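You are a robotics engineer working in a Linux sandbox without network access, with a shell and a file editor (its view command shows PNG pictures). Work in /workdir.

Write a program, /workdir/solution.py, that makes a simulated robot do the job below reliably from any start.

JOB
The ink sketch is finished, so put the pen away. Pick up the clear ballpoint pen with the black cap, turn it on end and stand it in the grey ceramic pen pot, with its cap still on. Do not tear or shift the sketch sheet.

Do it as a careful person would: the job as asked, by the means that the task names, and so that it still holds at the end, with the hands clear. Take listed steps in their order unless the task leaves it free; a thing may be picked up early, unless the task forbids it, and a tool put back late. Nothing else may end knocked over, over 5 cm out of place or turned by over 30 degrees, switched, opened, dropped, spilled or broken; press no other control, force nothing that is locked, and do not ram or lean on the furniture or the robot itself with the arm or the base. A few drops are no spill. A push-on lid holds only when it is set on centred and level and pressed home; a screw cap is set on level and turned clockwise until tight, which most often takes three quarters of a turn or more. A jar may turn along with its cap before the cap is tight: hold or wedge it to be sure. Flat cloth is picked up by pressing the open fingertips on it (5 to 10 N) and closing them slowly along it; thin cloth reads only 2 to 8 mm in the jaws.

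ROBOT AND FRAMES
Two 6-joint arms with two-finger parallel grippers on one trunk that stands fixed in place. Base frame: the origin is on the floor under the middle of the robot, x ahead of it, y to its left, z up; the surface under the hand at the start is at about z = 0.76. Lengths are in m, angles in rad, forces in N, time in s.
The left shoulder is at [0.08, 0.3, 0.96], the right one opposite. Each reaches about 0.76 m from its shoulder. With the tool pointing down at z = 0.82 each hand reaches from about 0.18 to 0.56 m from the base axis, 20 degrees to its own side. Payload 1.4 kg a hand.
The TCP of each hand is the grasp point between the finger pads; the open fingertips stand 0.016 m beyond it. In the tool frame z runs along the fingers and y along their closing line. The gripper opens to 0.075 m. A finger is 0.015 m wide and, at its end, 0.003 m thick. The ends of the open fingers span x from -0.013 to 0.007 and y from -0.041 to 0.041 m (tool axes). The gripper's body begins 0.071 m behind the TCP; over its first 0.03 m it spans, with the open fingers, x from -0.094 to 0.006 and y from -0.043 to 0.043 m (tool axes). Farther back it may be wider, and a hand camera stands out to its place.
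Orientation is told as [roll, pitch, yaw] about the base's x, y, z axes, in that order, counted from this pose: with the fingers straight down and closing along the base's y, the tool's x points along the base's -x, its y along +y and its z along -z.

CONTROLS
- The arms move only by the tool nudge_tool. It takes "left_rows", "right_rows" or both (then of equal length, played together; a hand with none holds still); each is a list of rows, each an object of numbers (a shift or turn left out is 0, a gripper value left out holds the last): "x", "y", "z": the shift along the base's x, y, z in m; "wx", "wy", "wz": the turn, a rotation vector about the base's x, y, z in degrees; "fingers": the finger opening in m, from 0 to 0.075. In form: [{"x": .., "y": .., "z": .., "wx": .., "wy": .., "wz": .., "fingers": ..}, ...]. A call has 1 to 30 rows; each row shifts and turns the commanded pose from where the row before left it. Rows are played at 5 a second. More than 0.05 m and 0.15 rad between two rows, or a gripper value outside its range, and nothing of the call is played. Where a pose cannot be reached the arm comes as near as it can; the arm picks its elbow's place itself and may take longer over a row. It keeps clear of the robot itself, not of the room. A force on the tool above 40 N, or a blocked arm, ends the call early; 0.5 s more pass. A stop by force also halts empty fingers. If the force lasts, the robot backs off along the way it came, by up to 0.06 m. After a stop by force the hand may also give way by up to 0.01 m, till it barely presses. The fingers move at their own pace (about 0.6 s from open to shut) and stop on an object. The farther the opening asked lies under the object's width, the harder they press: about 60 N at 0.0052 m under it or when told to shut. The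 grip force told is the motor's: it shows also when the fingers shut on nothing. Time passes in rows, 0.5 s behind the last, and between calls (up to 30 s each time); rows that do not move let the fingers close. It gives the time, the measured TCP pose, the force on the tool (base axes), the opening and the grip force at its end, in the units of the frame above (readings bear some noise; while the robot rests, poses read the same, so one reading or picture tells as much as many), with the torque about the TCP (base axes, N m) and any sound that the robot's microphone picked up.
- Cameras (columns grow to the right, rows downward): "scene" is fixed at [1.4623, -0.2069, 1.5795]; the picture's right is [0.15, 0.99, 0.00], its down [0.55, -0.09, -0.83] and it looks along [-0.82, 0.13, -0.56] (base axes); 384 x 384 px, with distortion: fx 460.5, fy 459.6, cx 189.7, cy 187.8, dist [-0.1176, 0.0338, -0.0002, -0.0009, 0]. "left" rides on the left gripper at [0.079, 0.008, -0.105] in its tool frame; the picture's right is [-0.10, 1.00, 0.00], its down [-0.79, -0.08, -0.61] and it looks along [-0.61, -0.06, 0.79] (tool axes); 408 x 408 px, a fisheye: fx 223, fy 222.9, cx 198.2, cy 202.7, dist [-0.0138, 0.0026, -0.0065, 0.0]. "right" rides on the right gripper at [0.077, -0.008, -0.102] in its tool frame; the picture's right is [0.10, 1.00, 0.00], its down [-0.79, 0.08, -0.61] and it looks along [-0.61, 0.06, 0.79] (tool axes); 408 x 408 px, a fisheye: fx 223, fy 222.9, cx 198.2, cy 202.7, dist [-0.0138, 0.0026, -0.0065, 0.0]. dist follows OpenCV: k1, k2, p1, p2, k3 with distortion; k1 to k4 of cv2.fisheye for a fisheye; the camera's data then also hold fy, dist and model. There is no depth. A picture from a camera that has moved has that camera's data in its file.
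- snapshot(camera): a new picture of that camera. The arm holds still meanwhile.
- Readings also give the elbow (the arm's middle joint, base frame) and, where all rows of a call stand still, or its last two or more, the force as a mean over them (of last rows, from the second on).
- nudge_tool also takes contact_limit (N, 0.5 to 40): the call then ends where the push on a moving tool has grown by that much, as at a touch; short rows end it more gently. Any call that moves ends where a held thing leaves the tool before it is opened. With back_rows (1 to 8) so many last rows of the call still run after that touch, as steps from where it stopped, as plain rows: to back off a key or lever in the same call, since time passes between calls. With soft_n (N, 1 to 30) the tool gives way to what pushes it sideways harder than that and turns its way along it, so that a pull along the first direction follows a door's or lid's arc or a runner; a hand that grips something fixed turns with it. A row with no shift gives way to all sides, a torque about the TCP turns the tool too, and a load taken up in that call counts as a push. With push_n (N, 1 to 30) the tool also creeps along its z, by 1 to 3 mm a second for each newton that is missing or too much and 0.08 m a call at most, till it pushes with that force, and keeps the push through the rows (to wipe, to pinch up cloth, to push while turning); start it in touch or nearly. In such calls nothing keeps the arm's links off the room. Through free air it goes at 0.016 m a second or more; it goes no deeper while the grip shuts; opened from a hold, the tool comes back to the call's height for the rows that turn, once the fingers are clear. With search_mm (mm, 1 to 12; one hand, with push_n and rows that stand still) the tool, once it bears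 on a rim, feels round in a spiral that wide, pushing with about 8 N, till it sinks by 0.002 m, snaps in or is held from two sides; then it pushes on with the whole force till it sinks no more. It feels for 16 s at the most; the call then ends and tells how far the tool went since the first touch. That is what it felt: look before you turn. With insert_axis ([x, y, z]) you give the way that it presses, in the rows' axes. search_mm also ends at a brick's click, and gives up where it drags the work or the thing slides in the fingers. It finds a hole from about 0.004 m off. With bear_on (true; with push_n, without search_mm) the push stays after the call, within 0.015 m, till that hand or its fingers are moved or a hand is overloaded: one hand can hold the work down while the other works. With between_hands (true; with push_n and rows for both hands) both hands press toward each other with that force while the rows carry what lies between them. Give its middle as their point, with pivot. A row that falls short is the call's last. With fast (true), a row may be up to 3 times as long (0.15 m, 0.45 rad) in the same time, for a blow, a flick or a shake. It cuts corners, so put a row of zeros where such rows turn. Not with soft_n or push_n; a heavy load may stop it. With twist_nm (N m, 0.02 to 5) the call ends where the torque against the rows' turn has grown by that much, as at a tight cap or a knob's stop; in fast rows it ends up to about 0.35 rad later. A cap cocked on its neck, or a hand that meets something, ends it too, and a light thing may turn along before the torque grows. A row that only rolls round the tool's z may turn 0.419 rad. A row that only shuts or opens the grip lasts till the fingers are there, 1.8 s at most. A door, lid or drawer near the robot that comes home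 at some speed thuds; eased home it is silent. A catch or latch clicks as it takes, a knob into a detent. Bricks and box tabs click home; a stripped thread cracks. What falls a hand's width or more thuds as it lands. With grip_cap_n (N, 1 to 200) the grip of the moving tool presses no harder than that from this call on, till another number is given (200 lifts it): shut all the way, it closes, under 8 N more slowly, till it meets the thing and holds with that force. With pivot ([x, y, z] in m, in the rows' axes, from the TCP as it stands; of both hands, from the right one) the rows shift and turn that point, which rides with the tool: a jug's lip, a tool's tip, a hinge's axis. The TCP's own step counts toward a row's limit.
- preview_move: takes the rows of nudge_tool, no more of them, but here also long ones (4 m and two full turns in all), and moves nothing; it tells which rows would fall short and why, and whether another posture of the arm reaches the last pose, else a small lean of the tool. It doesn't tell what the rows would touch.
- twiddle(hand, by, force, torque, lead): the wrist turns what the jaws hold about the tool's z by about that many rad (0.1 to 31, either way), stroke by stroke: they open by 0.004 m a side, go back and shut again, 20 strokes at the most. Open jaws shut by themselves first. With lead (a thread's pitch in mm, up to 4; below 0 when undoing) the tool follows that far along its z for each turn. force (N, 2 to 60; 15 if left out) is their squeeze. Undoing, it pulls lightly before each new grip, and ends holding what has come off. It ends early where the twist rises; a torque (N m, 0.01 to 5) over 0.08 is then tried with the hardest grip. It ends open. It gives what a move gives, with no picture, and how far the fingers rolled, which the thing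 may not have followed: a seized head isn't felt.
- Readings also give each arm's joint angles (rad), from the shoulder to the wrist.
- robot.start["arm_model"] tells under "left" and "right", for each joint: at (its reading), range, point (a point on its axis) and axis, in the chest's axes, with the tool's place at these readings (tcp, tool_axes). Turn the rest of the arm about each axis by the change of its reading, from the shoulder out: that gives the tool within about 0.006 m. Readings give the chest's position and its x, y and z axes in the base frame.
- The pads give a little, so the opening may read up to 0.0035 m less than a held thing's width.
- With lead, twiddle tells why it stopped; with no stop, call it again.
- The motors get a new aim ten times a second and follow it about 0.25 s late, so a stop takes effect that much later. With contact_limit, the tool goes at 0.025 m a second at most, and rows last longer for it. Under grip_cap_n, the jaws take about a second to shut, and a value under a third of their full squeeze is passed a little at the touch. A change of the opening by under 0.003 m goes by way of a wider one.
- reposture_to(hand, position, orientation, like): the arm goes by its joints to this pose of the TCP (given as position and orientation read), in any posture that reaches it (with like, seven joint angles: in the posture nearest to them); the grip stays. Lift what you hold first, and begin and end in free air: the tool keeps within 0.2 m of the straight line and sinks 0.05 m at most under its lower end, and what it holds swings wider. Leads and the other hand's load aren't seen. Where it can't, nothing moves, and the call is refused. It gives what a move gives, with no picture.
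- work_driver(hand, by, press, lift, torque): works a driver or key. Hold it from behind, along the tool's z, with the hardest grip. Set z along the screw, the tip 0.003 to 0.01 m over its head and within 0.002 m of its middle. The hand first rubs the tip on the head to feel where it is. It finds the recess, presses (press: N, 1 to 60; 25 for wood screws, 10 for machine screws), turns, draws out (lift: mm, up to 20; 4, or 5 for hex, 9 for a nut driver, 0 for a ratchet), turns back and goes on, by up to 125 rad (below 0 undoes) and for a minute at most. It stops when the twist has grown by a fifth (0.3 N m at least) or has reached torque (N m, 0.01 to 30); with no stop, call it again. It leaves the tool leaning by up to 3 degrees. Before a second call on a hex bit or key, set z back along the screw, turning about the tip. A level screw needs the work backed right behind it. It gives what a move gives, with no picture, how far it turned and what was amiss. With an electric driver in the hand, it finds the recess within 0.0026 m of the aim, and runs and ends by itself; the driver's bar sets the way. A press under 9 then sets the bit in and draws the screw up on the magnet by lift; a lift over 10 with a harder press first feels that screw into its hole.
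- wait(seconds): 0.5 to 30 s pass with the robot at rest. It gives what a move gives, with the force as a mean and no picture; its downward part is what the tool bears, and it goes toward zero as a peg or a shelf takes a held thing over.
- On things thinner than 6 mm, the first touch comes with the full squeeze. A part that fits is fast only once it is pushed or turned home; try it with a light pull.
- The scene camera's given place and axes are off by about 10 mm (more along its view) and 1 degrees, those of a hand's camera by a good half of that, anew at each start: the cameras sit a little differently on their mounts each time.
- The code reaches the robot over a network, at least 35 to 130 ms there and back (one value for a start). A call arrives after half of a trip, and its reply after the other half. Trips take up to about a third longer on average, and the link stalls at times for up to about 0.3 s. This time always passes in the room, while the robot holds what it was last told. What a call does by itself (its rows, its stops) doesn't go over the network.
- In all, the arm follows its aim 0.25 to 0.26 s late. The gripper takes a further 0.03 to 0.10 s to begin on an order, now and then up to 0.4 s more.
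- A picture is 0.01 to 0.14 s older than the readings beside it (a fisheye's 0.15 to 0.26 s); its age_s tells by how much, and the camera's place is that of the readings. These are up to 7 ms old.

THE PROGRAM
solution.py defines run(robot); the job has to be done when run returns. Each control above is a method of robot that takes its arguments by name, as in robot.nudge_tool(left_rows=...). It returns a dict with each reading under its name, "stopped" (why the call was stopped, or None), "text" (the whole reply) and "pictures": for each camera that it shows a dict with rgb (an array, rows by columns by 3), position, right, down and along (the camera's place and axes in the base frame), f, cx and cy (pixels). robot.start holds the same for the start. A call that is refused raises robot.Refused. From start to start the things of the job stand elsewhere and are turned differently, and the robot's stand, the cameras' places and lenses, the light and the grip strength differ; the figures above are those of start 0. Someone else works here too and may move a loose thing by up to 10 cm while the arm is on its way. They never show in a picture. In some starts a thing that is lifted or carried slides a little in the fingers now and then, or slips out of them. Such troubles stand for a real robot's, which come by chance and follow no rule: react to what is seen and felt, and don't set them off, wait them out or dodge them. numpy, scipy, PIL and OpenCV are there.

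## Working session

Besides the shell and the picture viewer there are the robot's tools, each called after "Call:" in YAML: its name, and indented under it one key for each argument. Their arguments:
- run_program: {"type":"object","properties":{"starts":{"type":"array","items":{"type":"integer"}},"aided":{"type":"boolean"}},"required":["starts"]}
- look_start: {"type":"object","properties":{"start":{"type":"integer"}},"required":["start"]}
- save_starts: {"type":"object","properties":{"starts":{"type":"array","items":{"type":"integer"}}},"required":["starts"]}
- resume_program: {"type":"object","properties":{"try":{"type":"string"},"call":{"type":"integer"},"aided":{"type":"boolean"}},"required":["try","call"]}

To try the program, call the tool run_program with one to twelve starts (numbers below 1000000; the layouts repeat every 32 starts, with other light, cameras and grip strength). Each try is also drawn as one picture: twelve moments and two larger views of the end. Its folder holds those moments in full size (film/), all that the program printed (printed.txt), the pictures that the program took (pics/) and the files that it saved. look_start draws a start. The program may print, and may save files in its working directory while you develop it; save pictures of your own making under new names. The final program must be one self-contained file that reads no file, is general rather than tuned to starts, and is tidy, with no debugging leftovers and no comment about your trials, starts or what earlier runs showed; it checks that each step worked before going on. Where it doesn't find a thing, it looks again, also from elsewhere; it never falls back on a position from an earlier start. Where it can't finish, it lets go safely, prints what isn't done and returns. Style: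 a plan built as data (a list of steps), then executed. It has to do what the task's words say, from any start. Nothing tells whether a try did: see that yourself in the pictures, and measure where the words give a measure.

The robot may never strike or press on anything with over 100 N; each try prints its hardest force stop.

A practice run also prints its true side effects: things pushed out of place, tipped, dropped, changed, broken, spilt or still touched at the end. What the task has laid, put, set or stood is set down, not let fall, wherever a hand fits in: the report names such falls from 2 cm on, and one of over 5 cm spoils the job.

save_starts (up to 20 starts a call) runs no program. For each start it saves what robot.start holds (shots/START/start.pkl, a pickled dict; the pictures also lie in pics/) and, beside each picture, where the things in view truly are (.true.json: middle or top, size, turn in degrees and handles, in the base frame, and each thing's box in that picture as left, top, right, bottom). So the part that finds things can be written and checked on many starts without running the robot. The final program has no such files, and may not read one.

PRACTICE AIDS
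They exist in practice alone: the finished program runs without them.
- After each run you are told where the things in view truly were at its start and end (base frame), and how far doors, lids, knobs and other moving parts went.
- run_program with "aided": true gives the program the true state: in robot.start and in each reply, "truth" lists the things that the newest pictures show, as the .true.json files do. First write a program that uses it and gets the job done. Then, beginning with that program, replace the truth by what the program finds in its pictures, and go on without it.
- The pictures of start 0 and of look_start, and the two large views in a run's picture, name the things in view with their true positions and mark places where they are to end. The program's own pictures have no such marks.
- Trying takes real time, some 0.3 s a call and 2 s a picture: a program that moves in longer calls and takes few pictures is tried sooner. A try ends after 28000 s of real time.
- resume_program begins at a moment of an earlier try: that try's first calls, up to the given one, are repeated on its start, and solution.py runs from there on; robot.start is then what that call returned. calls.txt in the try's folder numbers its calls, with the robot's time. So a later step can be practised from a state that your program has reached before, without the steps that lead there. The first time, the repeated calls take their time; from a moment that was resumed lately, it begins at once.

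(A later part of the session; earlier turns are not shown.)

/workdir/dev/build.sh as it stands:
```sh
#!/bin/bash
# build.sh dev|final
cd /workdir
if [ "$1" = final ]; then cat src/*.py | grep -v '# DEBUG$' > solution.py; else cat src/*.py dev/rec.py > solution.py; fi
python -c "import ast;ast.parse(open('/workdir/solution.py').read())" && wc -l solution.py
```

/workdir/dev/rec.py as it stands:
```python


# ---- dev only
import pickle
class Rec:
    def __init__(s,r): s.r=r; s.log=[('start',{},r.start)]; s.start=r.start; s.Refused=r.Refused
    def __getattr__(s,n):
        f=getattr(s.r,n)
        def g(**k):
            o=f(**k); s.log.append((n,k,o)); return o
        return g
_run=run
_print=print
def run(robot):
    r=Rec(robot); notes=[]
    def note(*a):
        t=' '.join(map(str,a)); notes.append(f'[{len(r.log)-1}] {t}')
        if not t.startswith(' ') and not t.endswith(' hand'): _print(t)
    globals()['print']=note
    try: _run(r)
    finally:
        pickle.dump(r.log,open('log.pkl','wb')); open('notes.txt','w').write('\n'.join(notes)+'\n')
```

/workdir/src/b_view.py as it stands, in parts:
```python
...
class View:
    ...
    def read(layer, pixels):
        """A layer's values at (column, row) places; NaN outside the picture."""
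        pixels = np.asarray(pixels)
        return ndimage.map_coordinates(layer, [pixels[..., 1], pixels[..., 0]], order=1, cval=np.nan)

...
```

```bash
tail -5 /tmp/bash_jobs.1000/12a9d7046ebb/stdout; cd /workdir/dev; ./build.sh final; cd ..; python -m pyflakes solution.py 2>&1 | head; awk 'length>120' solution.py | wc -l; grep -n "DEBUG\|pickle\|open(" solution.py; tail -22 solution.py; cp solution.py /tmp/solution_033.py
```

```text
NOGAINS
290 mean 0.976 [(0.59, '17/13', 376, -4), (0.72, '16/5002', 101, 0), (0.74, '17/7', 146, 1), (0.75, '15/20052', 94, 6), (0.75, '17/3', 146, 1), (0.75, '15/20052', 101, 6), (0.79, '16/23', 13, 0), (0.8, '17/13', 88, -1), (0.81, '17/13', 95, -1), (0.81, '16/5002', 110, 2), (0.82, '17/7', 155, 3), (0.85, '17/16', 105, 1), (0.86, '17/17', 244, 2), (0.86, '15/20052', 76, 6)]
angle []
pen true 88 false 1 worst true [('15/14', 0.48), ('16/3011', 0.53), ('15/21', 0.54), ('16/2034', 0.54)] best false [('17/13', -0.62), ('15/1033', -9.0), ('15/14', -9.0), ('15/20', -9.0)]
pot true 154 false 5 worst true [('27/958636', 0.38), ('15/23', 0.46), ('16/23', 0.47), ('27/776168', 0.53)] best false [('16/23', -0.08), ('17/13', -0.49), ('15/1033', -9.0), ('15/14', -9.0)]
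1217 solution.py
python3.13: No module named pyflakes
0
    def attempt(self, planner):
        """Run the steps of one plan, up to the first setback."""
        try:
            self.recover()
            for step in planner():
                print(f"{step.action}: {step.side} hand")
                getattr(self, step.action)(self.take_turn(step.side), **step.details)
        except (Setback, self.robot.Refused) as setback:
            print("setback:", setback)


def run(robot):
    job = Job(robot)
    for _ in range(ROUNDS):
        job.attempt(job.next_plan)
        if job.done:
            loose = any(hand.popped for hand in job.hands.values())
            print("the pen stands in the pot" + ("; not done: its cap was heard to come loose" if loose else ""))
            return
    for anywhere in (False, False, True):
        job.attempt(lambda: make_retreat(job.pen, job.pot, job.table, job.held, anywhere))
    print("not done: the pen does not stand in the pot")
```

```bash
cd /workdir/dev; ./build.sh dev; python -c "print([700000+3233*k for k in range(24)],[(700000+3233*k)%32 for k in range(24)])"
```

```text
1250 solution.py
[700000, 703233, 706466, 709699, 712932, 716165, 719398, 722631, 725864, 729097, 732330, 735563, 738796, 742029, 745262, 748495, 751728, 754961, 758194, 761427, 764660, 767893, 771126, 774359] [0, 1, 2, 3, 4, 5, 6, 7, 8, 9, 10, 11, 12, 13, 14, 15, 16, 17, 18, 19, 20, 21, 22, 23]
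```

Call:
run_program:
  starts: [700000,703233,706466,709699,712932,716165,719398,722631,725864,729097,732330,735563]

```text
start 700000: the program ran to its end; ended at 205 s after 150 calls; force stops 0; side effects: none; picture: runs/033_start700000/film.png
truly, at the start (base frame, m): ballpoint pen middle [0.512, 0.141, 0.765], turned -51.0 degrees; pen pot middle [0.665, -0.274, 0.805], turned 172.0 degrees; model stand middle [0.519, 0.639, 0.43], turned 0.0 degrees; curtain ring middle [0.405, 0.435, 0.839], slid to 0.0 (shut 0.0, open -0.15); curtain ring middle [0.345, 0.435, 0.839], slid to -0.0 (shut 0.0, open -0.094); curtain ring middle [0.485, 0.435, 0.839], slid to 0.0 (shut 0.0, open -0.226); curtain ring middle [0.303, 0.435, 0.839], slid to -0.0 (shut 0.0, open -0.056); pen cap middle [0.484, 0.207, 0.766], turned -50.0 degrees; block magnet middle [0.46, 0.19, 0.763], turned 3.0 degrees; curtain ring middle [0.26, 0.435, 0.839], slid to -0.0 (shut 0.0, open -0.017); wing nut middle [0.333, -0.12, 0.816], turned 0.0 degrees; washer middle [0.333, -0.12, 0.804], turned 0.0 degrees; washer middle [0.333, -0.12, 0.802], turned 0.0 degrees; hex lock nut middle [0.333, -0.12, 0.797], turned 0.0 degrees; block magnet middle [0.464, -0.137, 0.763], turned 24.0 degrees; curtain ring middle [0.646, 0.435, 0.839], slid to 0.0 (shut 0.0, open -0.379)
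truly, at the end (base frame, m): ballpoint pen middle [0.655, -0.277, 0.826], turned -135.0 degrees; pen pot middle [0.665, -0.274, 0.805], turned 172.0 degrees; model stand middle [0.519, 0.639, 0.43], turned 0.0 degrees; curtain ring middle [0.485, 0.435, 0.839], slid to 0.0 (shut 0.0, open -0.226); wing nut middle [0.333, -0.12, 0.816], turned 0.0 degrees; washer middle [0.333, -0.12, 0.804], turned 0.0 degrees; block magnet middle [0.46, 0.189, 0.763], turned 3.0 degrees; curtain ring middle [0.568, 0.435, 0.839], slid to 0.0 (shut 0.0, open -0.305); pen cap middle [0.619, -0.29, 0.886], turned -135.0 degrees; pebble middle [0.495, 0.665, 0.917], turned 40.0 degrees; model turntable middle [0.45, 0.699, 0.901], turned to 0.0 degrees (shut 0.0, open 90.0); block magnet middle [0.458, 0.031, 0.763], turned 76.0 degrees; plaster cube middle [0.42, 0.735, 0.937], turned 25.0 degrees
truly, parts that move: curtain ring slides from 0 (shut) to -150 (open) mm: 0 at the start, 0 to 0 on the way, 0 at the end; curtain ring slides from 0 (shut) to -94 (open) mm: -0 at the start, -0 to -0 on the way, -0 at the end; curtain ring slides from 0 (shut) to -226 (open) mm: 0 at the start, 0 to 0 on the way, 0 at the end; curtain ring slides from 0 (shut) to -56 (open) mm: -0 at the start, -0 to -0 on the way, -0 at the end; curtain ring slides from 0 (shut) to -17 (open) mm: -0 at the start, -0 to -0 on the way, -0 at the end; curtain ring slides from 0 (shut) to -379 (open) mm: 0 at the start, 0 to 0 on the way, 0 at the end; pen drawer slides from 0 (shut) to 300 (open) mm: 0 at the start, 0 to 0 on the way, 0 at the end; curtain ring slides from 0 (shut) to -305 (open) mm: 0 at the start, 0 to 0 on the way, 0 at the end
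the pen stands in the pot

start 703233: the program ran to its end; ended at 218 s after 157 calls; force stops 0; side effects: none; picture: runs/033_start703233/film.png
truly, at the start (base frame, m): ballpoint pen middle [0.462, 0.141, 0.765], turned -51.0 degrees; pen pot middle [0.482, -0.262, 0.805], turned -88.0 degrees; model stand middle [0.469, 0.639, 0.43], turned 0.0 degrees; curtain ring middle [0.355, 0.435, 0.839], slid to 0.0 (shut 0.0, open -0.15); curtain ring middle [0.435, 0.435, 0.839], slid to 0.0 (shut 0.0, open -0.226); pen cap middle [0.434, 0.207, 0.766], turned -50.0 degrees; block magnet middle [0.41, 0.19, 0.763], turned 3.0 degrees; curtain ring middle [0.295, 0.435, 0.839], slid to -0.0 (shut 0.0, open -0.094); curtain ring middle [0.518, 0.435, 0.839], slid to 0.0 (shut 0.0, open -0.305); curtain ring middle [0.253, 0.435, 0.839], slid to -0.0 (shut 0.0, open -0.056); block magnet middle [0.414, -0.137, 0.763], turned 24.0 degrees; wing nut middle [0.283, -0.12, 0.816], turned 0.0 degrees; washer middle [0.283, -0.12, 0.804], turned 0.0 degrees; washer middle [0.283, -0.12, 0.802], turned 0.0 degrees; hex lock nut middle [0.283, -0.12, 0.797], turned 0.0 degrees; curtain ring middle [0.596, 0.435, 0.839], slid to 0.0 (shut 0.0, open -0.379)
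truly, at the end (base frame, m): ballpoint pen middle [0.472, -0.265, 0.826], turned 127.0 degrees; pen pot middle [0.482, -0.262, 0.805], turned -88.0 degrees; model stand middle [0.469, 0.639, 0.43], turned 0.0 degrees; pen cap middle [0.433, -0.265, 0.887], turned 127.0 degrees; curtain ring middle [0.435, 0.435, 0.839], slid to 0.0 (shut 0.0, open -0.226); curtain ring middle [0.518, 0.435, 0.839], slid to 0.0 (shut 0.0, open -0.305); wing nut middle [0.283, -0.12, 0.816], turned 0.0 degrees; washer middle [0.283, -0.12, 0.804], turned 0.0 degrees; block magnet middle [0.41, 0.19, 0.763], turned 3.0 degrees; model turntable middle [0.4, 0.699, 0.901], turned to 0.0 degrees (shut 0.0, open 90.0); block magnet middle [0.408, 0.031, 0.763], turned 76.0 degrees; plaster wedge middle [0.664, 0.552, 0.897], turned 15.0 degrees; bud vase middle [0.61, 0.64, 0.935], turned 0.0 degrees; push pin middle [0.646, -0.145, 0.773], turned 0.0 degrees; sketch sheet middle [0.525, 0.025, 0.76], its own corners [[0.411, -0.15, 0.76], [0.65, -0.15, 0.76], [0.65, 0.2, 0.76], [0.4, 0.2, 0.76]], 100% lying open
truly, parts that move: curtain ring slides from 0 (shut) to -150 (open) mm: 0 at the start, 0 to 0 on the way, 0 at the end; curtain ring slides from 0 (shut) to -226 (open) mm: 0 at the start, 0 to 0 on the way, 0 at the end; curtain ring slides from 0 (shut) to -94 (open) mm: -0 at the start, -0 to -0 on the way, -0 at the end; curtain ring slides from 0 (shut) to -305 (open) mm: 0 at the start, 0 to 0 on the way, 0 at the end; curtain ring slides from 0 (shut) to -56 (open) mm: -0 at the start, -0 to -0 on the way, -0 at the end; curtain ring slides from 0 (shut) to -379 (open) mm: 0 at the start, 0 to 0 on the way, 0 at the end; model turntable turns from 0 (shut) to 90 (open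) degrees: 0 at the start, 0 to 0 on the way, 0 at the end; curtain ring slides from 0 (shut) to -439 (open) mm: 0 at the start, 0 to 0 on the way, 0 at the end
the pen stands in the pot

start 706466: the program ran to its end; ended at 214 s after 155 calls; force stops 0; side effects: none; picture: runs/033_start706466/film.png
truly, at the start (base frame, m): ballpoint pen middle [0.562, 0.141, 0.765], turned -51.0 degrees; pen pot middle [0.721, -0.24, 0.805], turned 167.0 degrees; model stand middle [0.569, 0.639, 0.43], turned 0.0 degrees; curtain ring middle [0.395, 0.435, 0.839], slid to -0.0 (shut 0.0, open -0.094); curtain ring middle [0.353, 0.435, 0.839], slid to -0.0 (shut 0.0, open -0.056); curtain ring middle [0.455, 0.435, 0.839], slid to 0.0 (shut 0.0, open -0.15); curtain ring middle [0.31, 0.435, 0.839], slid to -0.0 (shut 0.0, open -0.017); wing nut middle [0.383, -0.12, 0.816], turned 0.0 degrees; washer middle [0.383, -0.12, 0.804], turned 0.0 degrees; block magnet middle [0.51, 0.19, 0.763], turned 3.0 degrees; washer middle [0.383, -0.12, 0.802], turned 0.0 degrees; hex lock nut middle [0.383, -0.12, 0.797], turned 0.0 degrees; pen cap middle [0.534, 0.207, 0.766], turned -50.0 degrees; block magnet middle [0.514, -0.137, 0.763], turned 24.0 degrees; curtain ring middle [0.618, 0.435, 0.839], slid to 0.0 (shut 0.0, open -0.305); block magnet middle [0.507, 0.031, 0.763], turned 76.0 degrees
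truly, at the end (base frame, m): ballpoint pen middle [0.712, -0.248, 0.826], turned -98.0 degrees; pen pot middle [0.72, -0.241, 0.805], turned 167.0 degrees; model stand middle [0.569, 0.639, 0.43], turned 0.0 degrees; curtain ring middle [0.455, 0.435, 0.839], slid to 0.0 (shut 0.0, open -0.15); wing nut middle [0.383, -0.12, 0.816], turned 0.0 degrees; curtain ring middle [0.535, 0.435, 0.839], slid to 0.0 (shut 0.0, open -0.226); hex lock nut middle [0.383, -0.12, 0.797], turned 0.0 degrees; pen cap middle [0.678, -0.263, 0.887], turned -98.0 degrees; model turntable middle [0.5, 0.699, 0.901], turned to 0.0 degrees (shut 0.0, open 90.0); block magnet middle [0.508, 0.031, 0.763], turned 76.0 degrees
truly, parts that move: curtain ring slides from 0 (shut) to -94 (open) mm: -0 at the start, -0 to -0 on the way, -0 at the end; curtain ring slides from 0 (shut) to -56 (open) mm: -0 at the start, -0 to -0 on the way, -0 at the end; curtain ring slides from 0 (shut) to -150 (open) mm: 0 at the start, 0 to 0 on the way, 0 at the end; curtain ring slides from 0 (shut) to -17 (open) mm: -0 at the start, -0 to -0 on the way, -0 at the end; curtain ring slides from 0 (shut) to -305 (open) mm: 0 at the start, 0 to 0 on the way, 0 at the end; curtain ring slides from 0 (shut) to -226 (open) mm: 0 at the start, 0 to 0 on the way, 0 at the end; model turntable turns from 0 (shut) to 90 (open) degrees: 0 at the start, 0 to 0 on the way, 0 at the end; curtain ring slides from 0 (shut) to -379 (open) mm: 0 at the start, 0 to 0 on the way, 0 at the end
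the pen stands in the pot

start 709699: the program ran to its end; ended at 218 s after 156 calls; force stops 0; side effects: none; picture: runs/033_start709699/film.png
truly, at the start (base frame, m): ballpoint pen middle [0.562, 0.091, 0.765], turned -51.0 degrees; pen pot middle [0.526, -0.393, 0.805], turned 177.0 degrees; model stand middle [0.569, 0.589, 0.43], turned 0.0 degrees; curtain ring middle [0.395, 0.385, 0.839], slid to -0.0 (shut 0.0, open -0.094); curtain ring middle [0.353, 0.385, 0.839], slid to -0.0 (shut 0.0, open -0.056); curtain ring middle [0.455, 0.385, 0.839], slid to 0.0 (shut 0.0, open -0.15); curtain ring middle [0.31, 0.385, 0.839], slid to -0.0 (shut 0.0, open -0.017); wing nut middle [0.383, -0.17, 0.816], turned 0.0 degrees; washer middle [0.383, -0.17, 0.804], turned 0.0 degrees; washer middle [0.383, -0.17, 0.802], turned 0.0 degrees; block magnet middle [0.514, -0.187, 0.763], turned 24.0 degrees; pen cap middle [0.534, 0.157, 0.766], turned -50.0 degrees; block magnet middle [0.51, 0.14, 0.763], turned 3.0 degrees; curtain ring middle [0.618, 0.385, 0.839], slid to 0.0 (shut 0.0, open -0.305); curtain ring middle [0.696, 0.385, 0.839], slid to 0.0 (shut 0.0, open -0.379); block magnet middle [0.507, -0.019, 0.763], turned 76.0 degrees
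truly, at the end (base frame, m): ballpoint pen middle [0.525, -0.403, 0.826], turned 148.0 degrees; pen pot middle [0.526, -0.393, 0.805], turned 177.0 degrees; model stand middle [0.569, 0.589, 0.43], turned 0.0 degrees; curtain ring middle [0.353, 0.385, 0.839], slid to -0.0 (shut 0.0, open -0.056); curtain ring middle [0.395, 0.385, 0.839], slid to -0.0 (shut 0.0, open -0.094); curtain ring middle [0.455, 0.385, 0.839], slid to 0.0 (shut 0.0, open -0.15); wing nut middle [0.383, -0.17, 0.816], turned 0.0 degrees; pen cap middle [0.521, -0.442, 0.887], turned 148.0 degrees; hex lock nut middle [0.383, -0.17, 0.797], turned 0.0 degrees; curtain ring middle [0.535, 0.385, 0.839], slid to 0.0 (shut 0.0, open -0.226); block magnet middle [0.514, -0.187, 0.763], turned 24.0 degrees; block magnet middle [0.51, 0.139, 0.763], turned 3.0 degrees; pebble middle [0.545, 0.615, 0.917], turned 40.0 degrees; model turntable middle [0.5, 0.649, 0.901], turned to 0.0 degrees (shut 0.0, open 90.0); block magnet middle [0.508, -0.019, 0.763], turned 76.0 degrees
truly, parts that move: curtain ring slides from 0 (shut) to -94 (open) mm: -0 at the start, -0 to -0 on the way, -0 at the end; curtain ring slides from 0 (shut) to -56 (open) mm: -0 at the start, -0 to -0 on the way, -0 at the end; curtain ring slides from 0 (shut) to -150 (open) mm: 0 at the start, 0 to 0 on the way, 0 at the end; curtain ring slides from 0 (shut) to -17 (open) mm: -0 at the start, -0 to -0 on the way, -0 at the end; curtain ring slides from 0 (shut) to -305 (open) mm: 0 at the start, 0 to 0 on the way, 0 at the end; curtain ring slides from 0 (shut) to -379 (open) mm: 0 at the start, 0 to 0 on the way, 0 at the end; model turntable turns from 0 (shut) to 90 (open) degrees: 0 at the start, 0 to 0 on the way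, 0 at the end; curtain ring slides from 0 (shut) to -226 (open) mm: 0 at the start, 0 to 0 on the way, 0 at the end
the pen stands in the pot

start 712932: the program ran to its end; ended at 224 s after 163 calls; force stops 0; side effects: none; picture: runs/033_start712932/film.png
truly, at the start (base frame, m): ballpoint pen middle [0.462, 0.141, 0.765], turned -51.0 degrees; pen pot middle [0.504, -0.363, 0.805], turned -61.0 degrees; model stand middle [0.469, 0.639, 0.43], turned 0.0 degrees; curtain ring middle [0.435, 0.435, 0.839], slid to 0.0 (shut 0.0, open -0.226); curtain ring middle [0.355, 0.435, 0.839], slid to 0.0 (shut 0.0, open -0.15); pen cap middle [0.434, 0.207, 0.766], turned -50.0 degrees; block magnet middle [0.41, 0.19, 0.763], turned 3.0 degrees; curtain ring middle [0.295, 0.435, 0.839], slid to -0.0 (shut 0.0, open -0.094); curtain ring middle [0.518, 0.435, 0.839], slid to 0.0 (shut 0.0, open -0.305); curtain ring middle [0.253, 0.435, 0.839], slid to -0.0 (shut 0.0, open -0.056); block magnet middle [0.414, -0.137, 0.763], turned 24.0 degrees; wing nut middle [0.283, -0.12, 0.816], turned 0.0 degrees; washer middle [0.283, -0.12, 0.804], turned 0.0 degrees; washer middle [0.283, -0.12, 0.802], turned 0.0 degrees; hex lock nut middle [0.283, -0.12, 0.797], turned 0.0 degrees; curtain ring middle [0.596, 0.435, 0.839], slid to 0.0 (shut 0.0, open -0.379)
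truly, at the end (base frame, m): ballpoint pen middle [0.493, -0.363, 0.826], turned 86.0 degrees; pen pot middle [0.504, -0.363, 0.805], turned -61.0 degrees; model stand middle [0.469, 0.639, 0.43], turned 0.0 degrees; pen cap middle [0.455, -0.354, 0.886], turned 86.0 degrees; curtain ring middle [0.295, 0.435, 0.839], slid to -0.0 (shut 0.0, open -0.094); curtain ring middle [0.355, 0.435, 0.839], slid to 0.0 (shut 0.0, open -0.15); curtain ring middle [0.253, 0.435, 0.839], slid to -0.0 (shut 0.0, open -0.056); curtain ring middle [0.435, 0.435, 0.839], slid to 0.0 (shut 0.0, open -0.226); curtain ring middle [0.518, 0.435, 0.839], slid to 0.0 (shut 0.0, open -0.305); wing nut middle [0.283, -0.12, 0.816], turned 0.0 degrees; washer middle [0.283, -0.12, 0.804], turned 0.0 degrees; hex lock nut middle [0.283, -0.12, 0.797], turned 0.0 degrees; block magnet middle [0.41, 0.189, 0.763], turned 3.0 degrees; block magnet middle [0.408, 0.031, 0.763], turned 76.0 degrees; plaster wedge middle [0.664, 0.552, 0.897], turned 15.0 degrees; push pin middle [0.645, 0.197, 0.773], turned 0.0 degrees
truly, parts that move: curtain ring slides from 0 (shut) to -226 (open) mm: 0 at the start, 0 to 0 on the way, 0 at the end; curtain ring slides from 0 (shut) to -150 (open) mm: 0 at the start, 0 to 0 on the way, 0 at the end; curtain ring slides from 0 (shut) to -94 (open) mm: -0 at the start, -0 to -0 on the way, -0 at the end; curtain ring slides from 0 (shut) to -305 (open) mm: 0 at the start, 0 to 0 on the way, 0 at the end; curtain ring slides from 0 (shut) to -56 (open) mm: -0 at the start, -0 to -0 on the way, -0 at the end; curtain ring slides from 0 (shut) to -379 (open) mm: 0 at the start, 0 to 0 on the way, 0 at the end; model turntable turns from 0 (shut) to 90 (open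) degrees: 0 at the start, 0 to 0 on the way, 0 at the end; curtain ring slides from 0 (shut) to -17 (open) mm: -0 at the start, -0 to -0 on the way, -0 at the end
the pen stands in the pot

start 716165: the program ran to its end; ended at 219 s after 167 calls; force stops 0; side effects: none; picture: runs/033_start716165/film.png
truly, at the start (base frame, m): ballpoint pen middle [0.263, 0.391, 0.765], turned -6.0 degrees; pen pot middle [0.548, 0.016, 0.805], turned 26.0 degrees; sketch sheet middle [0.389, 0.354, 0.76], its own corners [[0.432, 0.149, 0.76], [0.601, 0.318, 0.76], [0.354, 0.566, 0.76], [0.177, 0.389, 0.76]], 100% lying open; block magnet middle [0.301, 0.275, 0.763], turned 121.0 degrees; block magnet middle [0.425, 0.16, 0.763], turned 69.0 degrees; push pin middle [0.595, 0.319, 0.773], turned 45.0 degrees; wing nut middle [0.32, 0.08, 0.816], turned 45.0 degrees; washer middle [0.32, 0.08, 0.804], turned 45.0 degrees; washer middle [0.32, 0.08, 0.802], turned 45.0 degrees; hex lock nut middle [0.32, 0.08, 0.797], turned 45.0 degrees; pen cap middle [0.196, 0.418, 0.766], turned -5.0 degrees; push pin middle [0.352, 0.56, 0.773], turned 45.0 degrees; push pin middle [0.574, 0.547, 0.769], turned -65.0 degrees; pin dish middle [0.573, 0.559, 0.767], turned 45.0 degrees; eraser middle [0.675, 0.463, 0.766], turned 115.0 degrees; push pin middle [0.571, 0.57, 0.769], turned 150.0 degrees
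truly, at the end (base frame, m): ballpoint pen middle [0.541, 0.024, 0.826], turned -6.0 degrees; pen pot middle [0.548, 0.016, 0.805], turned 26.0 degrees; block magnet middle [0.301, 0.275, 0.763], turned 121.0 degrees; sketch sheet middle [0.389, 0.354, 0.76], its own corners [[0.432, 0.149, 0.76], [0.601, 0.318, 0.76], [0.354, 0.566, 0.76], [0.177, 0.389, 0.76]], 100% lying open; wing nut middle [0.32, 0.08, 0.816], turned 45.0 degrees; washer middle [0.32, 0.08, 0.804], turned 45.0 degrees; hex lock nut middle [0.32, 0.08, 0.797], turned 45.0 degrees; push pin middle [0.352, 0.56, 0.773], turned 45.0 degrees; pen cap middle [0.511, 0.048, 0.887], turned -6.0 degrees; pin dish middle [0.573, 0.559, 0.767], turned 45.0 degrees
truly, parts that move: desk lamp switch turns from -22 (shut) to 22 (open) degrees: -22 at the start, -22 to -22 on the way, -22 at the end; curtain ring slides from 0 (shut) to -226 (open) mm: 0 at the start, 0 to 0 on the way, 0 at the end; curtain ring slides from 0 (shut) to -305 (open) mm: 0 at the start, 0 to 0 on the way, 0 at the end; desk lamp arm turns from 0 (shut) to 120 (open) degrees: 0 at the start, 0 to 0 on the way, 0 at the end
the pen stands in the pot

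start 719398: the program ran to its end; ended at 216 s after 159 calls; force stops 0; side effects: none; picture: runs/033_start719398/film.png
truly, at the start (base frame, m): ballpoint pen middle [0.562, 0.141, 0.765], turned -51.0 degrees; pen pot middle [0.677, -0.296, 0.805], turned -15.0 degrees; model stand middle [0.569, 0.639, 0.43], turned 0.0 degrees; curtain ring middle [0.395, 0.435, 0.839], slid to -0.0 (shut 0.0, open -0.094); curtain ring middle [0.353, 0.435, 0.839], slid to -0.0 (shut 0.0, open -0.056); curtain ring middle [0.455, 0.435, 0.839], slid to 0.0 (shut 0.0, open -0.15); curtain ring middle [0.31, 0.435, 0.839], slid to -0.0 (shut 0.0, open -0.017); wing nut middle [0.383, -0.12, 0.816], turned 0.0 degrees; washer middle [0.383, -0.12, 0.804], turned 0.0 degrees; block magnet middle [0.51, 0.19, 0.763], turned 3.0 degrees; washer middle [0.383, -0.12, 0.802], turned 0.0 degrees; hex lock nut middle [0.383, -0.12, 0.797], turned 0.0 degrees; pen cap middle [0.534, 0.207, 0.766], turned -50.0 degrees; block magnet middle [0.514, -0.137, 0.763], turned 24.0 degrees; curtain ring middle [0.618, 0.435, 0.839], slid to 0.0 (shut 0.0, open -0.305); block magnet middle [0.507, 0.031, 0.763], turned 76.0 degrees
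truly, at the end (base frame, m): ballpoint pen middle [0.667, -0.292, 0.826], turned -173.0 degrees; pen pot middle [0.677, -0.296, 0.805], turned -15.0 degrees; model stand middle [0.569, 0.639, 0.43], turned 0.0 degrees; curtain ring middle [0.395, 0.435, 0.839], slid to -0.0 (shut 0.0, open -0.094); curtain ring middle [0.455, 0.435, 0.839], slid to 0.0 (shut 0.0, open -0.15); wing nut middle [0.383, -0.12, 0.816], turned 0.0 degrees; curtain ring middle [0.535, 0.435, 0.839], slid to 0.0 (shut 0.0, open -0.226); pen cap middle [0.629, -0.288, 0.887], turned -173.0 degrees; block magnet middle [0.51, 0.189, 0.763], turned 3.0 degrees; pebble middle [0.545, 0.665, 0.917], turned 40.0 degrees; model turntable middle [0.5, 0.699, 0.901], turned to 0.0 degrees (shut 0.0, open 90.0); block magnet middle [0.508, 0.031, 0.763], turned 76.0 degrees
truly, parts that move: curtain ring slides from 0 (shut) to -94 (open) mm: -0 at the start, -0 to -0 on the way, -0 at the end; curtain ring slides from 0 (shut) to -56 (open) mm: -0 at the start, -0 to -0 on the way, -0 at the end; curtain ring slides from 0 (shut) to -150 (open) mm: 0 at the start, 0 to 0 on the way, 0 at the end; curtain ring slides from 0 (shut) to -17 (open) mm: -0 at the start, -0 to -0 on the way, -0 at the end; curtain ring slides from 0 (shut) to -305 (open) mm: 0 at the start, 0 to 0 on the way, 0 at the end; curtain ring slides from 0 (shut) to -226 (open) mm: 0 at the start, 0 to 0 on the way, 0 at the end; model turntable turns from 0 (shut) to 90 (open) degrees: 0 at the start, 0 to 0 on the way, 0 at the end; curtain ring slides from 0 (shut) to -379 (open) mm: 0 at the start, 0 to 0 on the way, 0 at the end
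the pen stands in the pot

start 722631: the program ran to its end; ended at 219 s after 157 calls; force stops 0; side effects: none; picture: runs/033_start722631/film.png
truly, at the start (base frame, m): ballpoint pen middle [0.512, 0.141, 0.765], turned -51.0 degrees; pen pot middle [0.475, -0.31, 0.805], turned 47.0 degrees; model stand middle [0.519, 0.639, 0.43], turned 0.0 degrees; curtain ring middle [0.405, 0.435, 0.839], slid to 0.0 (shut 0.0, open -0.15); curtain ring middle [0.345, 0.435, 0.839], slid to -0.0 (shut 0.0, open -0.094); curtain ring middle [0.485, 0.435, 0.839], slid to 0.0 (shut 0.0, open -0.226); curtain ring middle [0.303, 0.435, 0.839], slid to -0.0 (shut 0.0, open -0.056); pen cap middle [0.484, 0.207, 0.766], turned -50.0 degrees; block magnet middle [0.46, 0.19, 0.763], turned 3.0 degrees; curtain ring middle [0.26, 0.435, 0.839], slid to -0.0 (shut 0.0, open -0.017); wing nut middle [0.333, -0.12, 0.816], turned 0.0 degrees; washer middle [0.333, -0.12, 0.804], turned 0.0 degrees; washer middle [0.333, -0.12, 0.802], turned 0.0 degrees; hex lock nut middle [0.333, -0.12, 0.797], turned 0.0 degrees; block magnet middle [0.464, -0.137, 0.763], turned 24.0 degrees; curtain ring middle [0.568, 0.435, 0.839], slid to 0.0 (shut 0.0, open -0.305)
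truly, at the end (base frame, m): ballpoint pen middle [0.464, -0.31, 0.826], turned 85.0 degrees; pen pot middle [0.474, -0.309, 0.805], turned 46.0 degrees; model stand middle [0.519, 0.639, 0.43], turned 0.0 degrees; pen cap middle [0.425, -0.307, 0.886], turned 85.0 degrees; curtain ring middle [0.303, 0.435, 0.839], slid to -0.0 (shut 0.0, open -0.056); curtain ring middle [0.345, 0.435, 0.839], slid to -0.0 (shut 0.0, open -0.094); curtain ring middle [0.26, 0.435, 0.839], slid to -0.0 (shut 0.0, open -0.017); curtain ring middle [0.405, 0.435, 0.839], slid to 0.0 (shut 0.0, open -0.15); curtain ring middle [0.485, 0.435, 0.839], slid to 0.0 (shut 0.0, open -0.226); wing nut middle [0.333, -0.12, 0.816], turned 0.0 degrees; curtain ring middle [0.568, 0.435, 0.839], slid to 0.0 (shut 0.0, open -0.305); block magnet middle [0.464, -0.137, 0.763], turned 24.0 degrees; model turntable middle [0.45, 0.699, 0.901], turned to 0.0 degrees (shut 0.0, open 90.0); block magnet middle [0.458, 0.031, 0.763], turned 76.0 degrees
truly, parts that move: curtain ring slides from 0 (shut) to -150 (open) mm: 0 at the start, 0 to 0 on the way, 0 at the end; curtain ring slides from 0 (shut) to -94 (open) mm: -0 at the start, -0 to -0 on the way, -0 at the end; curtain ring slides from 0 (shut) to -226 (open) mm: 0 at the start, 0 to 0 on the way, 0 at the end; curtain ring slides from 0 (shut) to -56 (open) mm: -0 at the start, -0 to -0 on the way, -0 at the end; curtain ring slides from 0 (shut) to -17 (open) mm: -0 at the start, -0 to -0 on the way, -0 at the end; curtain ring slides from 0 (shut) to -305 (open) mm: 0 at the start, 0 to 0 on the way, 0 at the end; model turntable turns from 0 (shut) to 90 (open) degrees: 0 at the start, 0 to 0 on the way, 0 at the end; curtain ring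 slides from 0 (shut) to -379 (open) mm: 0 at the start, 0 to 0 on the way, 0 at the end
the pen stands in the pot

start 725864: the program ran to its end; ended at 209 s after 156 calls; force stops 0; side effects: none; picture: runs/033_start725864/film.png
truly, at the start (base frame, m): ballpoint pen middle [0.562, 0.141, 0.765], turned -51.0 degrees; pen pot middle [0.653, -0.222, 0.805], turned 100.0 degrees; model stand middle [0.569, 0.639, 0.43], turned 0.0 degrees; curtain ring middle [0.395, 0.435, 0.839], slid to -0.0 (shut 0.0, open -0.094); curtain ring middle [0.353, 0.435, 0.839], slid to -0.0 (shut 0.0, open -0.056); curtain ring middle [0.455, 0.435, 0.839], slid to 0.0 (shut 0.0, open -0.15); curtain ring middle [0.31, 0.435, 0.839], slid to -0.0 (shut 0.0, open -0.017); wing nut middle [0.383, -0.12, 0.816], turned 0.0 degrees; washer middle [0.383, -0.12, 0.804], turned 0.0 degrees; washer middle [0.383, -0.12, 0.802], turned 0.0 degrees; hex lock nut middle [0.383, -0.12, 0.797], turned 0.0 degrees; block magnet middle [0.51, 0.19, 0.763], turned 3.0 degrees; pen cap middle [0.534, 0.207, 0.766], turned -50.0 degrees; block magnet middle [0.514, -0.137, 0.763], turned 24.0 degrees; curtain ring middle [0.618, 0.435, 0.839], slid to 0.0 (shut 0.0, open -0.305); block magnet middle [0.507, 0.031, 0.763], turned 76.0 degrees
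truly, at the end (base frame, m): ballpoint pen middle [0.635, -0.237, 0.836], turned -163.0 degrees; pen pot middle [0.653, -0.222, 0.805], turned 100.0 degrees; model stand middle [0.569, 0.639, 0.43], turned 0.0 degrees; curtain ring middle [0.31, 0.435, 0.839], slid to -0.0 (shut 0.0, open -0.017); curtain ring middle [0.353, 0.435, 0.839], slid to -0.0 (shut 0.0, open -0.056); curtain ring middle [0.395, 0.435, 0.839], slid to -0.0 (shut 0.0, open -0.094); curtain ring middle [0.455, 0.435, 0.839], slid to 0.0 (shut 0.0, open -0.15); wing nut middle [0.383, -0.12, 0.816], turned 0.0 degrees; curtain ring middle [0.535, 0.435, 0.839], slid to 0.0 (shut 0.0, open -0.226); washer middle [0.383, -0.12, 0.804], turned 0.0 degrees; washer middle [0.383, -0.12, 0.802], turned 0.0 degrees; hex lock nut middle [0.383, -0.12, 0.797], turned 0.0 degrees; pen cap middle [0.624, -0.245, 0.906], turned -163.0 degrees; block magnet middle [0.514, -0.137, 0.763], turned 24.0 degrees; model turntable middle [0.5, 0.699, 0.901], turned to 0.0 degrees (shut 0.0, open 90.0); block magnet middle [0.508, 0.031, 0.763], turned 76.0 degrees
truly, parts that move: curtain ring slides from 0 (shut) to -94 (open) mm: -0 at the start, -0 to -0 on the way, -0 at the end; curtain ring slides from 0 (shut) to -56 (open) mm: -0 at the start, -0 to -0 on the way, -0 at the end; curtain ring slides from 0 (shut) to -150 (open) mm: 0 at the start, 0 to 0 on the way, 0 at the end; curtain ring slides from 0 (shut) to -17 (open) mm: -0 at the start, -0 to -0 on the way, -0 at the end; curtain ring slides from 0 (shut) to -305 (open) mm: 0 at the start, 0 to 0 on the way, 0 at the end; curtain ring slides from 0 (shut) to -226 (open) mm: 0 at the start, 0 to 0 on the way, 0 at the end; model turntable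 turns from 0 (shut) to 90 (open) degrees: 0 at the start, 0 to 0 on the way, 0 at the end; curtain ring slides from 0 (shut) to -379 (open) mm: 0 at the start, 0 to 0 on the way, 0 at the end
the pen stands in the pot

start 729097: the program ran to its end; ended at 211 s after 156 calls; force stops 0; side effects: none; picture: runs/033_start729097/film.png
truly, at the start (base frame, m): ballpoint pen middle [0.512, 0.091, 0.765], turned -51.0 degrees; pen pot middle [0.482, -0.375, 0.805], turned 1.0 degrees; model stand middle [0.519, 0.589, 0.43], turned 0.0 degrees; curtain ring middle [0.405, 0.385, 0.839], slid to 0.0 (shut 0.0, open -0.15); curtain ring middle [0.345, 0.385, 0.839], slid to -0.0 (shut 0.0, open -0.094); curtain ring middle [0.303, 0.385, 0.839], slid to -0.0 (shut 0.0, open -0.056); wing nut middle [0.333, -0.17, 0.816], turned 0.0 degrees; washer middle [0.333, -0.17, 0.804], turned 0.0 degrees; washer middle [0.333, -0.17, 0.802], turned 0.0 degrees; curtain ring middle [0.26, 0.385, 0.839], slid to -0.0 (shut 0.0, open -0.017); hex lock nut middle [0.333, -0.17, 0.797], turned 0.0 degrees; block magnet middle [0.464, -0.187, 0.763], turned 24.0 degrees; curtain ring middle [0.568, 0.385, 0.839], slid to 0.0 (shut 0.0, open -0.305); pen cap middle [0.484, 0.157, 0.766], turned -50.0 degrees; block magnet middle [0.46, 0.14, 0.763], turned 3.0 degrees; curtain ring middle [0.646, 0.385, 0.839], slid to 0.0 (shut 0.0, open -0.379)
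truly, at the end (base frame, m): ballpoint pen middle [0.472, -0.378, 0.826], turned -151.0 degrees; pen pot middle [0.482, -0.375, 0.805], turned 1.0 degrees; model stand middle [0.519, 0.589, 0.43], turned 0.0 degrees; pen cap middle [0.434, -0.38, 0.887], turned -151.0 degrees; curtain ring middle [0.405, 0.385, 0.839], slid to 0.0 (shut 0.0, open -0.15); curtain ring middle [0.485, 0.385, 0.839], slid to 0.0 (shut 0.0, open -0.226); wing nut middle [0.333, -0.17, 0.816], turned 0.0 degrees; model turntable middle [0.45, 0.649, 0.901], turned to 0.0 degrees (shut 0.0, open 90.0); block magnet middle [0.458, -0.019, 0.763], turned 76.0 degrees; plaster wedge middle [0.714, 0.502, 0.897], turned 15.0 degrees; bud vase middle [0.66, 0.59, 0.935], turned 0.0 degrees
truly, parts that move: curtain ring slides from 0 (shut) to -150 (open) mm: 0 at the start, 0 to 0 on the way, 0 at the end; curtain ring slides from 0 (shut) to -94 (open) mm: -0 at the start, -0 to -0 on the way, -0 at the end; curtain ring slides from 0 (shut) to -56 (open) mm: -0 at the start, -0 to -0 on the way, -0 at the end; curtain ring slides from 0 (shut) to -17 (open) mm: -0 at the start, -0 to -0 on the way, -0 at the end; curtain ring slides from 0 (shut) to -305 (open) mm: 0 at the start, 0 to 0 on the way, 0 at the end; curtain ring slides from 0 (shut) to -379 (open) mm: 0 at the start, 0 to 0 on the way, 0 at the end; curtain ring slides from 0 (shut) to -226 (open) mm: 0 at the start, 0 to 0 on the way, 0 at the end; model turntable turns from 0 (shut) to 90 (open) degrees: 0 at the start, 0 to 0 on the way, 0 at the end
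the pen stands in the pot

start 732330: the program ran to its end; ended at 213 s after 158 calls; force stops 0; side effects: none; picture: runs/033_start732330/film.png
truly, at the start (base frame, m): ballpoint pen middle [0.562, 0.141, 0.765], turned -51.0 degrees; pen pot middle [0.464, -0.223, 0.805], turned 158.0 degrees; model stand middle [0.569, 0.639, 0.43], turned 0.0 degrees; curtain ring middle [0.395, 0.435, 0.839], slid to -0.0 (shut 0.0, open -0.094); curtain ring middle [0.353, 0.435, 0.839], slid to -0.0 (shut 0.0, open -0.056); curtain ring middle [0.455, 0.435, 0.839], slid to 0.0 (shut 0.0, open -0.15); curtain ring middle [0.31, 0.435, 0.839], slid to -0.0 (shut 0.0, open -0.017); curtain ring middle [0.535, 0.435, 0.839], slid to 0.0 (shut 0.0, open -0.226); wing nut middle [0.383, -0.12, 0.816], turned 0.0 degrees; block magnet middle [0.51, 0.19, 0.763], turned 3.0 degrees; washer middle [0.383, -0.12, 0.804], turned 0.0 degrees; washer middle [0.383, -0.12, 0.802], turned 0.0 degrees; pen cap middle [0.534, 0.207, 0.766], turned -50.0 degrees; hex lock nut middle [0.383, -0.12, 0.797], turned 0.0 degrees; block magnet middle [0.514, -0.137, 0.763], turned 24.0 degrees; curtain ring middle [0.618, 0.435, 0.839], slid to 0.0 (shut 0.0, open -0.305)
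truly, at the end (base frame, m): ballpoint pen middle [0.454, -0.228, 0.826], turned 98.0 degrees; pen pot middle [0.464, -0.223, 0.805], turned 158.0 degrees; model stand middle [0.569, 0.639, 0.43], turned 0.0 degrees; pen cap middle [0.416, -0.234, 0.886], turned 98.0 degrees; curtain ring middle [0.31, 0.435, 0.839], slid to -0.0 (shut 0.0, open -0.017); curtain ring middle [0.353, 0.435, 0.839], slid to -0.0 (shut 0.0, open -0.056); curtain ring middle [0.395, 0.435, 0.839], slid to -0.0 (shut 0.0, open -0.094); curtain ring middle [0.455, 0.435, 0.839], slid to 0.0 (shut 0.0, open -0.15); wing nut middle [0.383, -0.12, 0.816], turned 0.0 degrees; curtain ring middle [0.535, 0.435, 0.839], slid to 0.0 (shut 0.0, open -0.226); curtain ring middle [0.618, 0.435, 0.839], slid to 0.0 (shut 0.0, open -0.305); pebble middle [0.545, 0.665, 0.917], turned 40.0 degrees; model turntable middle [0.5, 0.699, 0.901], turned to 0.0 degrees (shut 0.0, open 90.0); block magnet middle [0.508, 0.031, 0.763], turned 76.0 degrees
truly, parts that move: curtain ring slides from 0 (shut) to -94 (open) mm: -0 at the start, -0 to -0 on the way, -0 at the end; curtain ring slides from 0 (shut) to -56 (open) mm: -0 at the start, -0 to -0 on the way, -0 at the end; curtain ring slides from 0 (shut) to -150 (open) mm: 0 at the start, 0 to 0 on the way, 0 at the end; curtain ring slides from 0 (shut) to -17 (open) mm: -0 at the start, -0 to -0 on the way, -0 at the end; curtain ring slides from 0 (shut) to -226 (open) mm: 0 at the start, 0 to 0 on the way, 0 at the end; curtain ring slides from 0 (shut) to -305 (open) mm: 0 at the start, 0 to 0 on the way, 0 at the end; curtain ring slides from 0 (shut) to -379 (open) mm: 0 at the start, 0 to 0 on the way, 0 at the end; model turntable turns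 from 0 (shut) to 90 (open) degrees: 0 at the start, 0 to 0 on the way, 0 at the end
the pen stands in the pot

start 735563: the program ran to its end; ended at 209 s after 154 calls; force stops 0; side effects: none; picture: runs/033_start735563/film.png
truly, at the start (base frame, m): ballpoint pen middle [0.512, 0.091, 0.765], turned -51.0 degrees; pen pot middle [0.58, -0.283, 0.805], turned -150.0 degrees; model stand middle [0.519, 0.589, 0.43], turned 0.0 degrees; curtain ring middle [0.405, 0.385, 0.839], slid to 0.0 (shut 0.0, open -0.15); curtain ring middle [0.345, 0.385, 0.839], slid to -0.0 (shut 0.0, open -0.094); curtain ring middle [0.485, 0.385, 0.839], slid to 0.0 (shut 0.0, open -0.226); curtain ring middle [0.303, 0.385, 0.839], slid to -0.0 (shut 0.0, open -0.056); wing nut middle [0.333, -0.17, 0.816], turned 0.0 degrees; washer middle [0.333, -0.17, 0.804], turned 0.0 degrees; washer middle [0.333, -0.17, 0.802], turned 0.0 degrees; curtain ring middle [0.26, 0.385, 0.839], slid to -0.0 (shut 0.0, open -0.017); hex lock nut middle [0.333, -0.17, 0.797], turned 0.0 degrees; block magnet middle [0.464, -0.187, 0.763], turned 24.0 degrees; curtain ring middle [0.568, 0.385, 0.839], slid to 0.0 (shut 0.0, open -0.305); pen cap middle [0.484, 0.157, 0.766], turned -50.0 degrees; block magnet middle [0.46, 0.14, 0.763], turned 3.0 degrees
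truly, at the end (base frame, m): ballpoint pen middle [0.569, -0.283, 0.826], turned -124.0 degrees; pen pot middle [0.58, -0.283, 0.805], turned -150.0 degrees; model stand middle [0.519, 0.589, 0.43], turned 0.0 degrees; curtain ring middle [0.345, 0.385, 0.839], slid to -0.0 (shut 0.0, open -0.094); curtain ring middle [0.405, 0.385, 0.839], slid to 0.0 (shut 0.0, open -0.15); curtain ring middle [0.485, 0.385, 0.839], slid to 0.0 (shut 0.0, open -0.226); pen cap middle [0.532, -0.287, 0.887], turned -124.0 degrees; wing nut middle [0.333, -0.17, 0.816], turned 0.0 degrees; block magnet middle [0.459, 0.139, 0.763], turned 3.0 degrees; model turntable middle [0.45, 0.649, 0.901], turned to 0.0 degrees (shut 0.0, open 90.0); block magnet middle [0.457, -0.019, 0.763], turned 76.0 degrees; plaster wedge middle [0.714, 0.502, 0.897], turned 15.0 degrees; bud vase middle [0.66, 0.59, 0.935], turned 0.0 degrees
truly, parts that move: curtain ring slides from 0 (shut) to -150 (open) mm: 0 at the start, 0 to 0 on the way, 0 at the end; curtain ring slides from 0 (shut) to -94 (open) mm: -0 at the start, -0 to -0 on the way, -0 at the end; curtain ring slides from 0 (shut) to -226 (open) mm: 0 at the start, 0 to 0 on the way, 0 at the end; curtain ring slides from 0 (shut) to -56 (open) mm: -0 at the start, -0 to -0 on the way, -0 at the end; curtain ring slides from 0 (shut) to -17 (open) mm: -0 at the start, -0 to -0 on the way, -0 at the end; curtain ring slides from 0 (shut) to -305 (open) mm: 0 at the start, 0 to 0 on the way, 0 at the end; model turntable turns from 0 (shut) to 90 (open) degrees: 0 at the start, 0 to 0 on the way, 0 at the end; curtain ring slides from 0 (shut) to -379 (open) mm: 0 at the start, 0 to 0 on the way, 0 at the end
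the pen stands in the pot
```

```bash
cd /workdir; cat > dev/marg.py <<'E'
import sys,glob,re
for f in sorted(glob.glob(f'/workdir/runs/{sys.argv[1]}*/notes.txt')):
    t=open(f).read(); g=lambda p:[float(x) for x in re.findall(p,t)]
    print(f.split('/')[-2][9:],'pen',min(g(r' s ([\d.]+) off')),'n',len(g(r' s ([\d.]+) off')),'pot',min(g(r'pot seen .*\), ([\d.]+)\)')),'in',g(r'inside (-?[\d.]+)'),g(r'before (-?[\d.]+)'),'floor',re.findall(r'floor (\[.*\])',t),'stand',re.findall(r'standing \(([\d.]+), np.float64\(([\d.]+)',t),'setbacks',t.count('setback'))
E
python dev/marg.py 033
```

```text
700000 pen 0.84 n 10 pot 0.82 in [0.72] [-0.03] floor ['[ 1. -6.  2.]'] stand [('0.83', '1.0')] setbacks 0
703233 pen 0.85 n 10 pot 0.86 in [0.51] [-0.0] floor ['[ 8. -1.  0.]'] stand [('0.87', '1.0')] setbacks 0
706466 pen 0.95 n 10 pot 0.8 in [0.64] [-0.01] floor ['[ 3. -6. -1.]'] stand [('0.93', '1.0')] setbacks 0
709699 pen 0.89 n 10 pot 0.81 in [0.5] [-0.0] floor ['[5. 1. 1.]'] stand [('0.95', '1.0')] setbacks 0
712932 pen 1.0 n 10 pot 0.87 in [0.28] [-0.01] floor ['[ 5. -2.  0.]'] stand [('0.95', '1.0')] setbacks 0
716165 pen 0.97 n 10 pot 0.69 in [0.45] [-0.02] floor ['[ 3.  1. -5.]'] stand [('0.69', '1.0')] setbacks 0
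719398 pen 0.96 n 10 pot 0.86 in [0.58] [-0.01] floor ['[2. 2. 2.]'] stand [('0.99', '1.0')] setbacks 0
722631 pen 0.77 n 10 pot 0.85 in [0.71] [-0.01] floor ['[-1.  2. -4.]'] stand [('0.72', '0.28'), ('0.84', '1.0')] setbacks 0
725864 pen 1.0 n 10 pot 0.8 in [0.31] [-0.01] floor ['[ 4. -2.  0.]'] stand [('0.92', '1.0')] setbacks 0
729097 pen 0.72 n 10 pot 0.84 in [0.47] [-0.03] floor ['[ 5. -7. -1.]'] stand [('0.91', '1.0')] setbacks 0
732330 pen 1.0 n 10 pot 0.8 in [0.45] [-0.02] floor ['[7. 2. 1.]'] stand [('0.85', '1.0')] setbacks 0
735563 pen 0.97 n 10 pot 0.85 in [0.29] [0.0] floor ['[ 5. -2.  2.]'] stand [('0.97', '1.0')] setbacks 0
```

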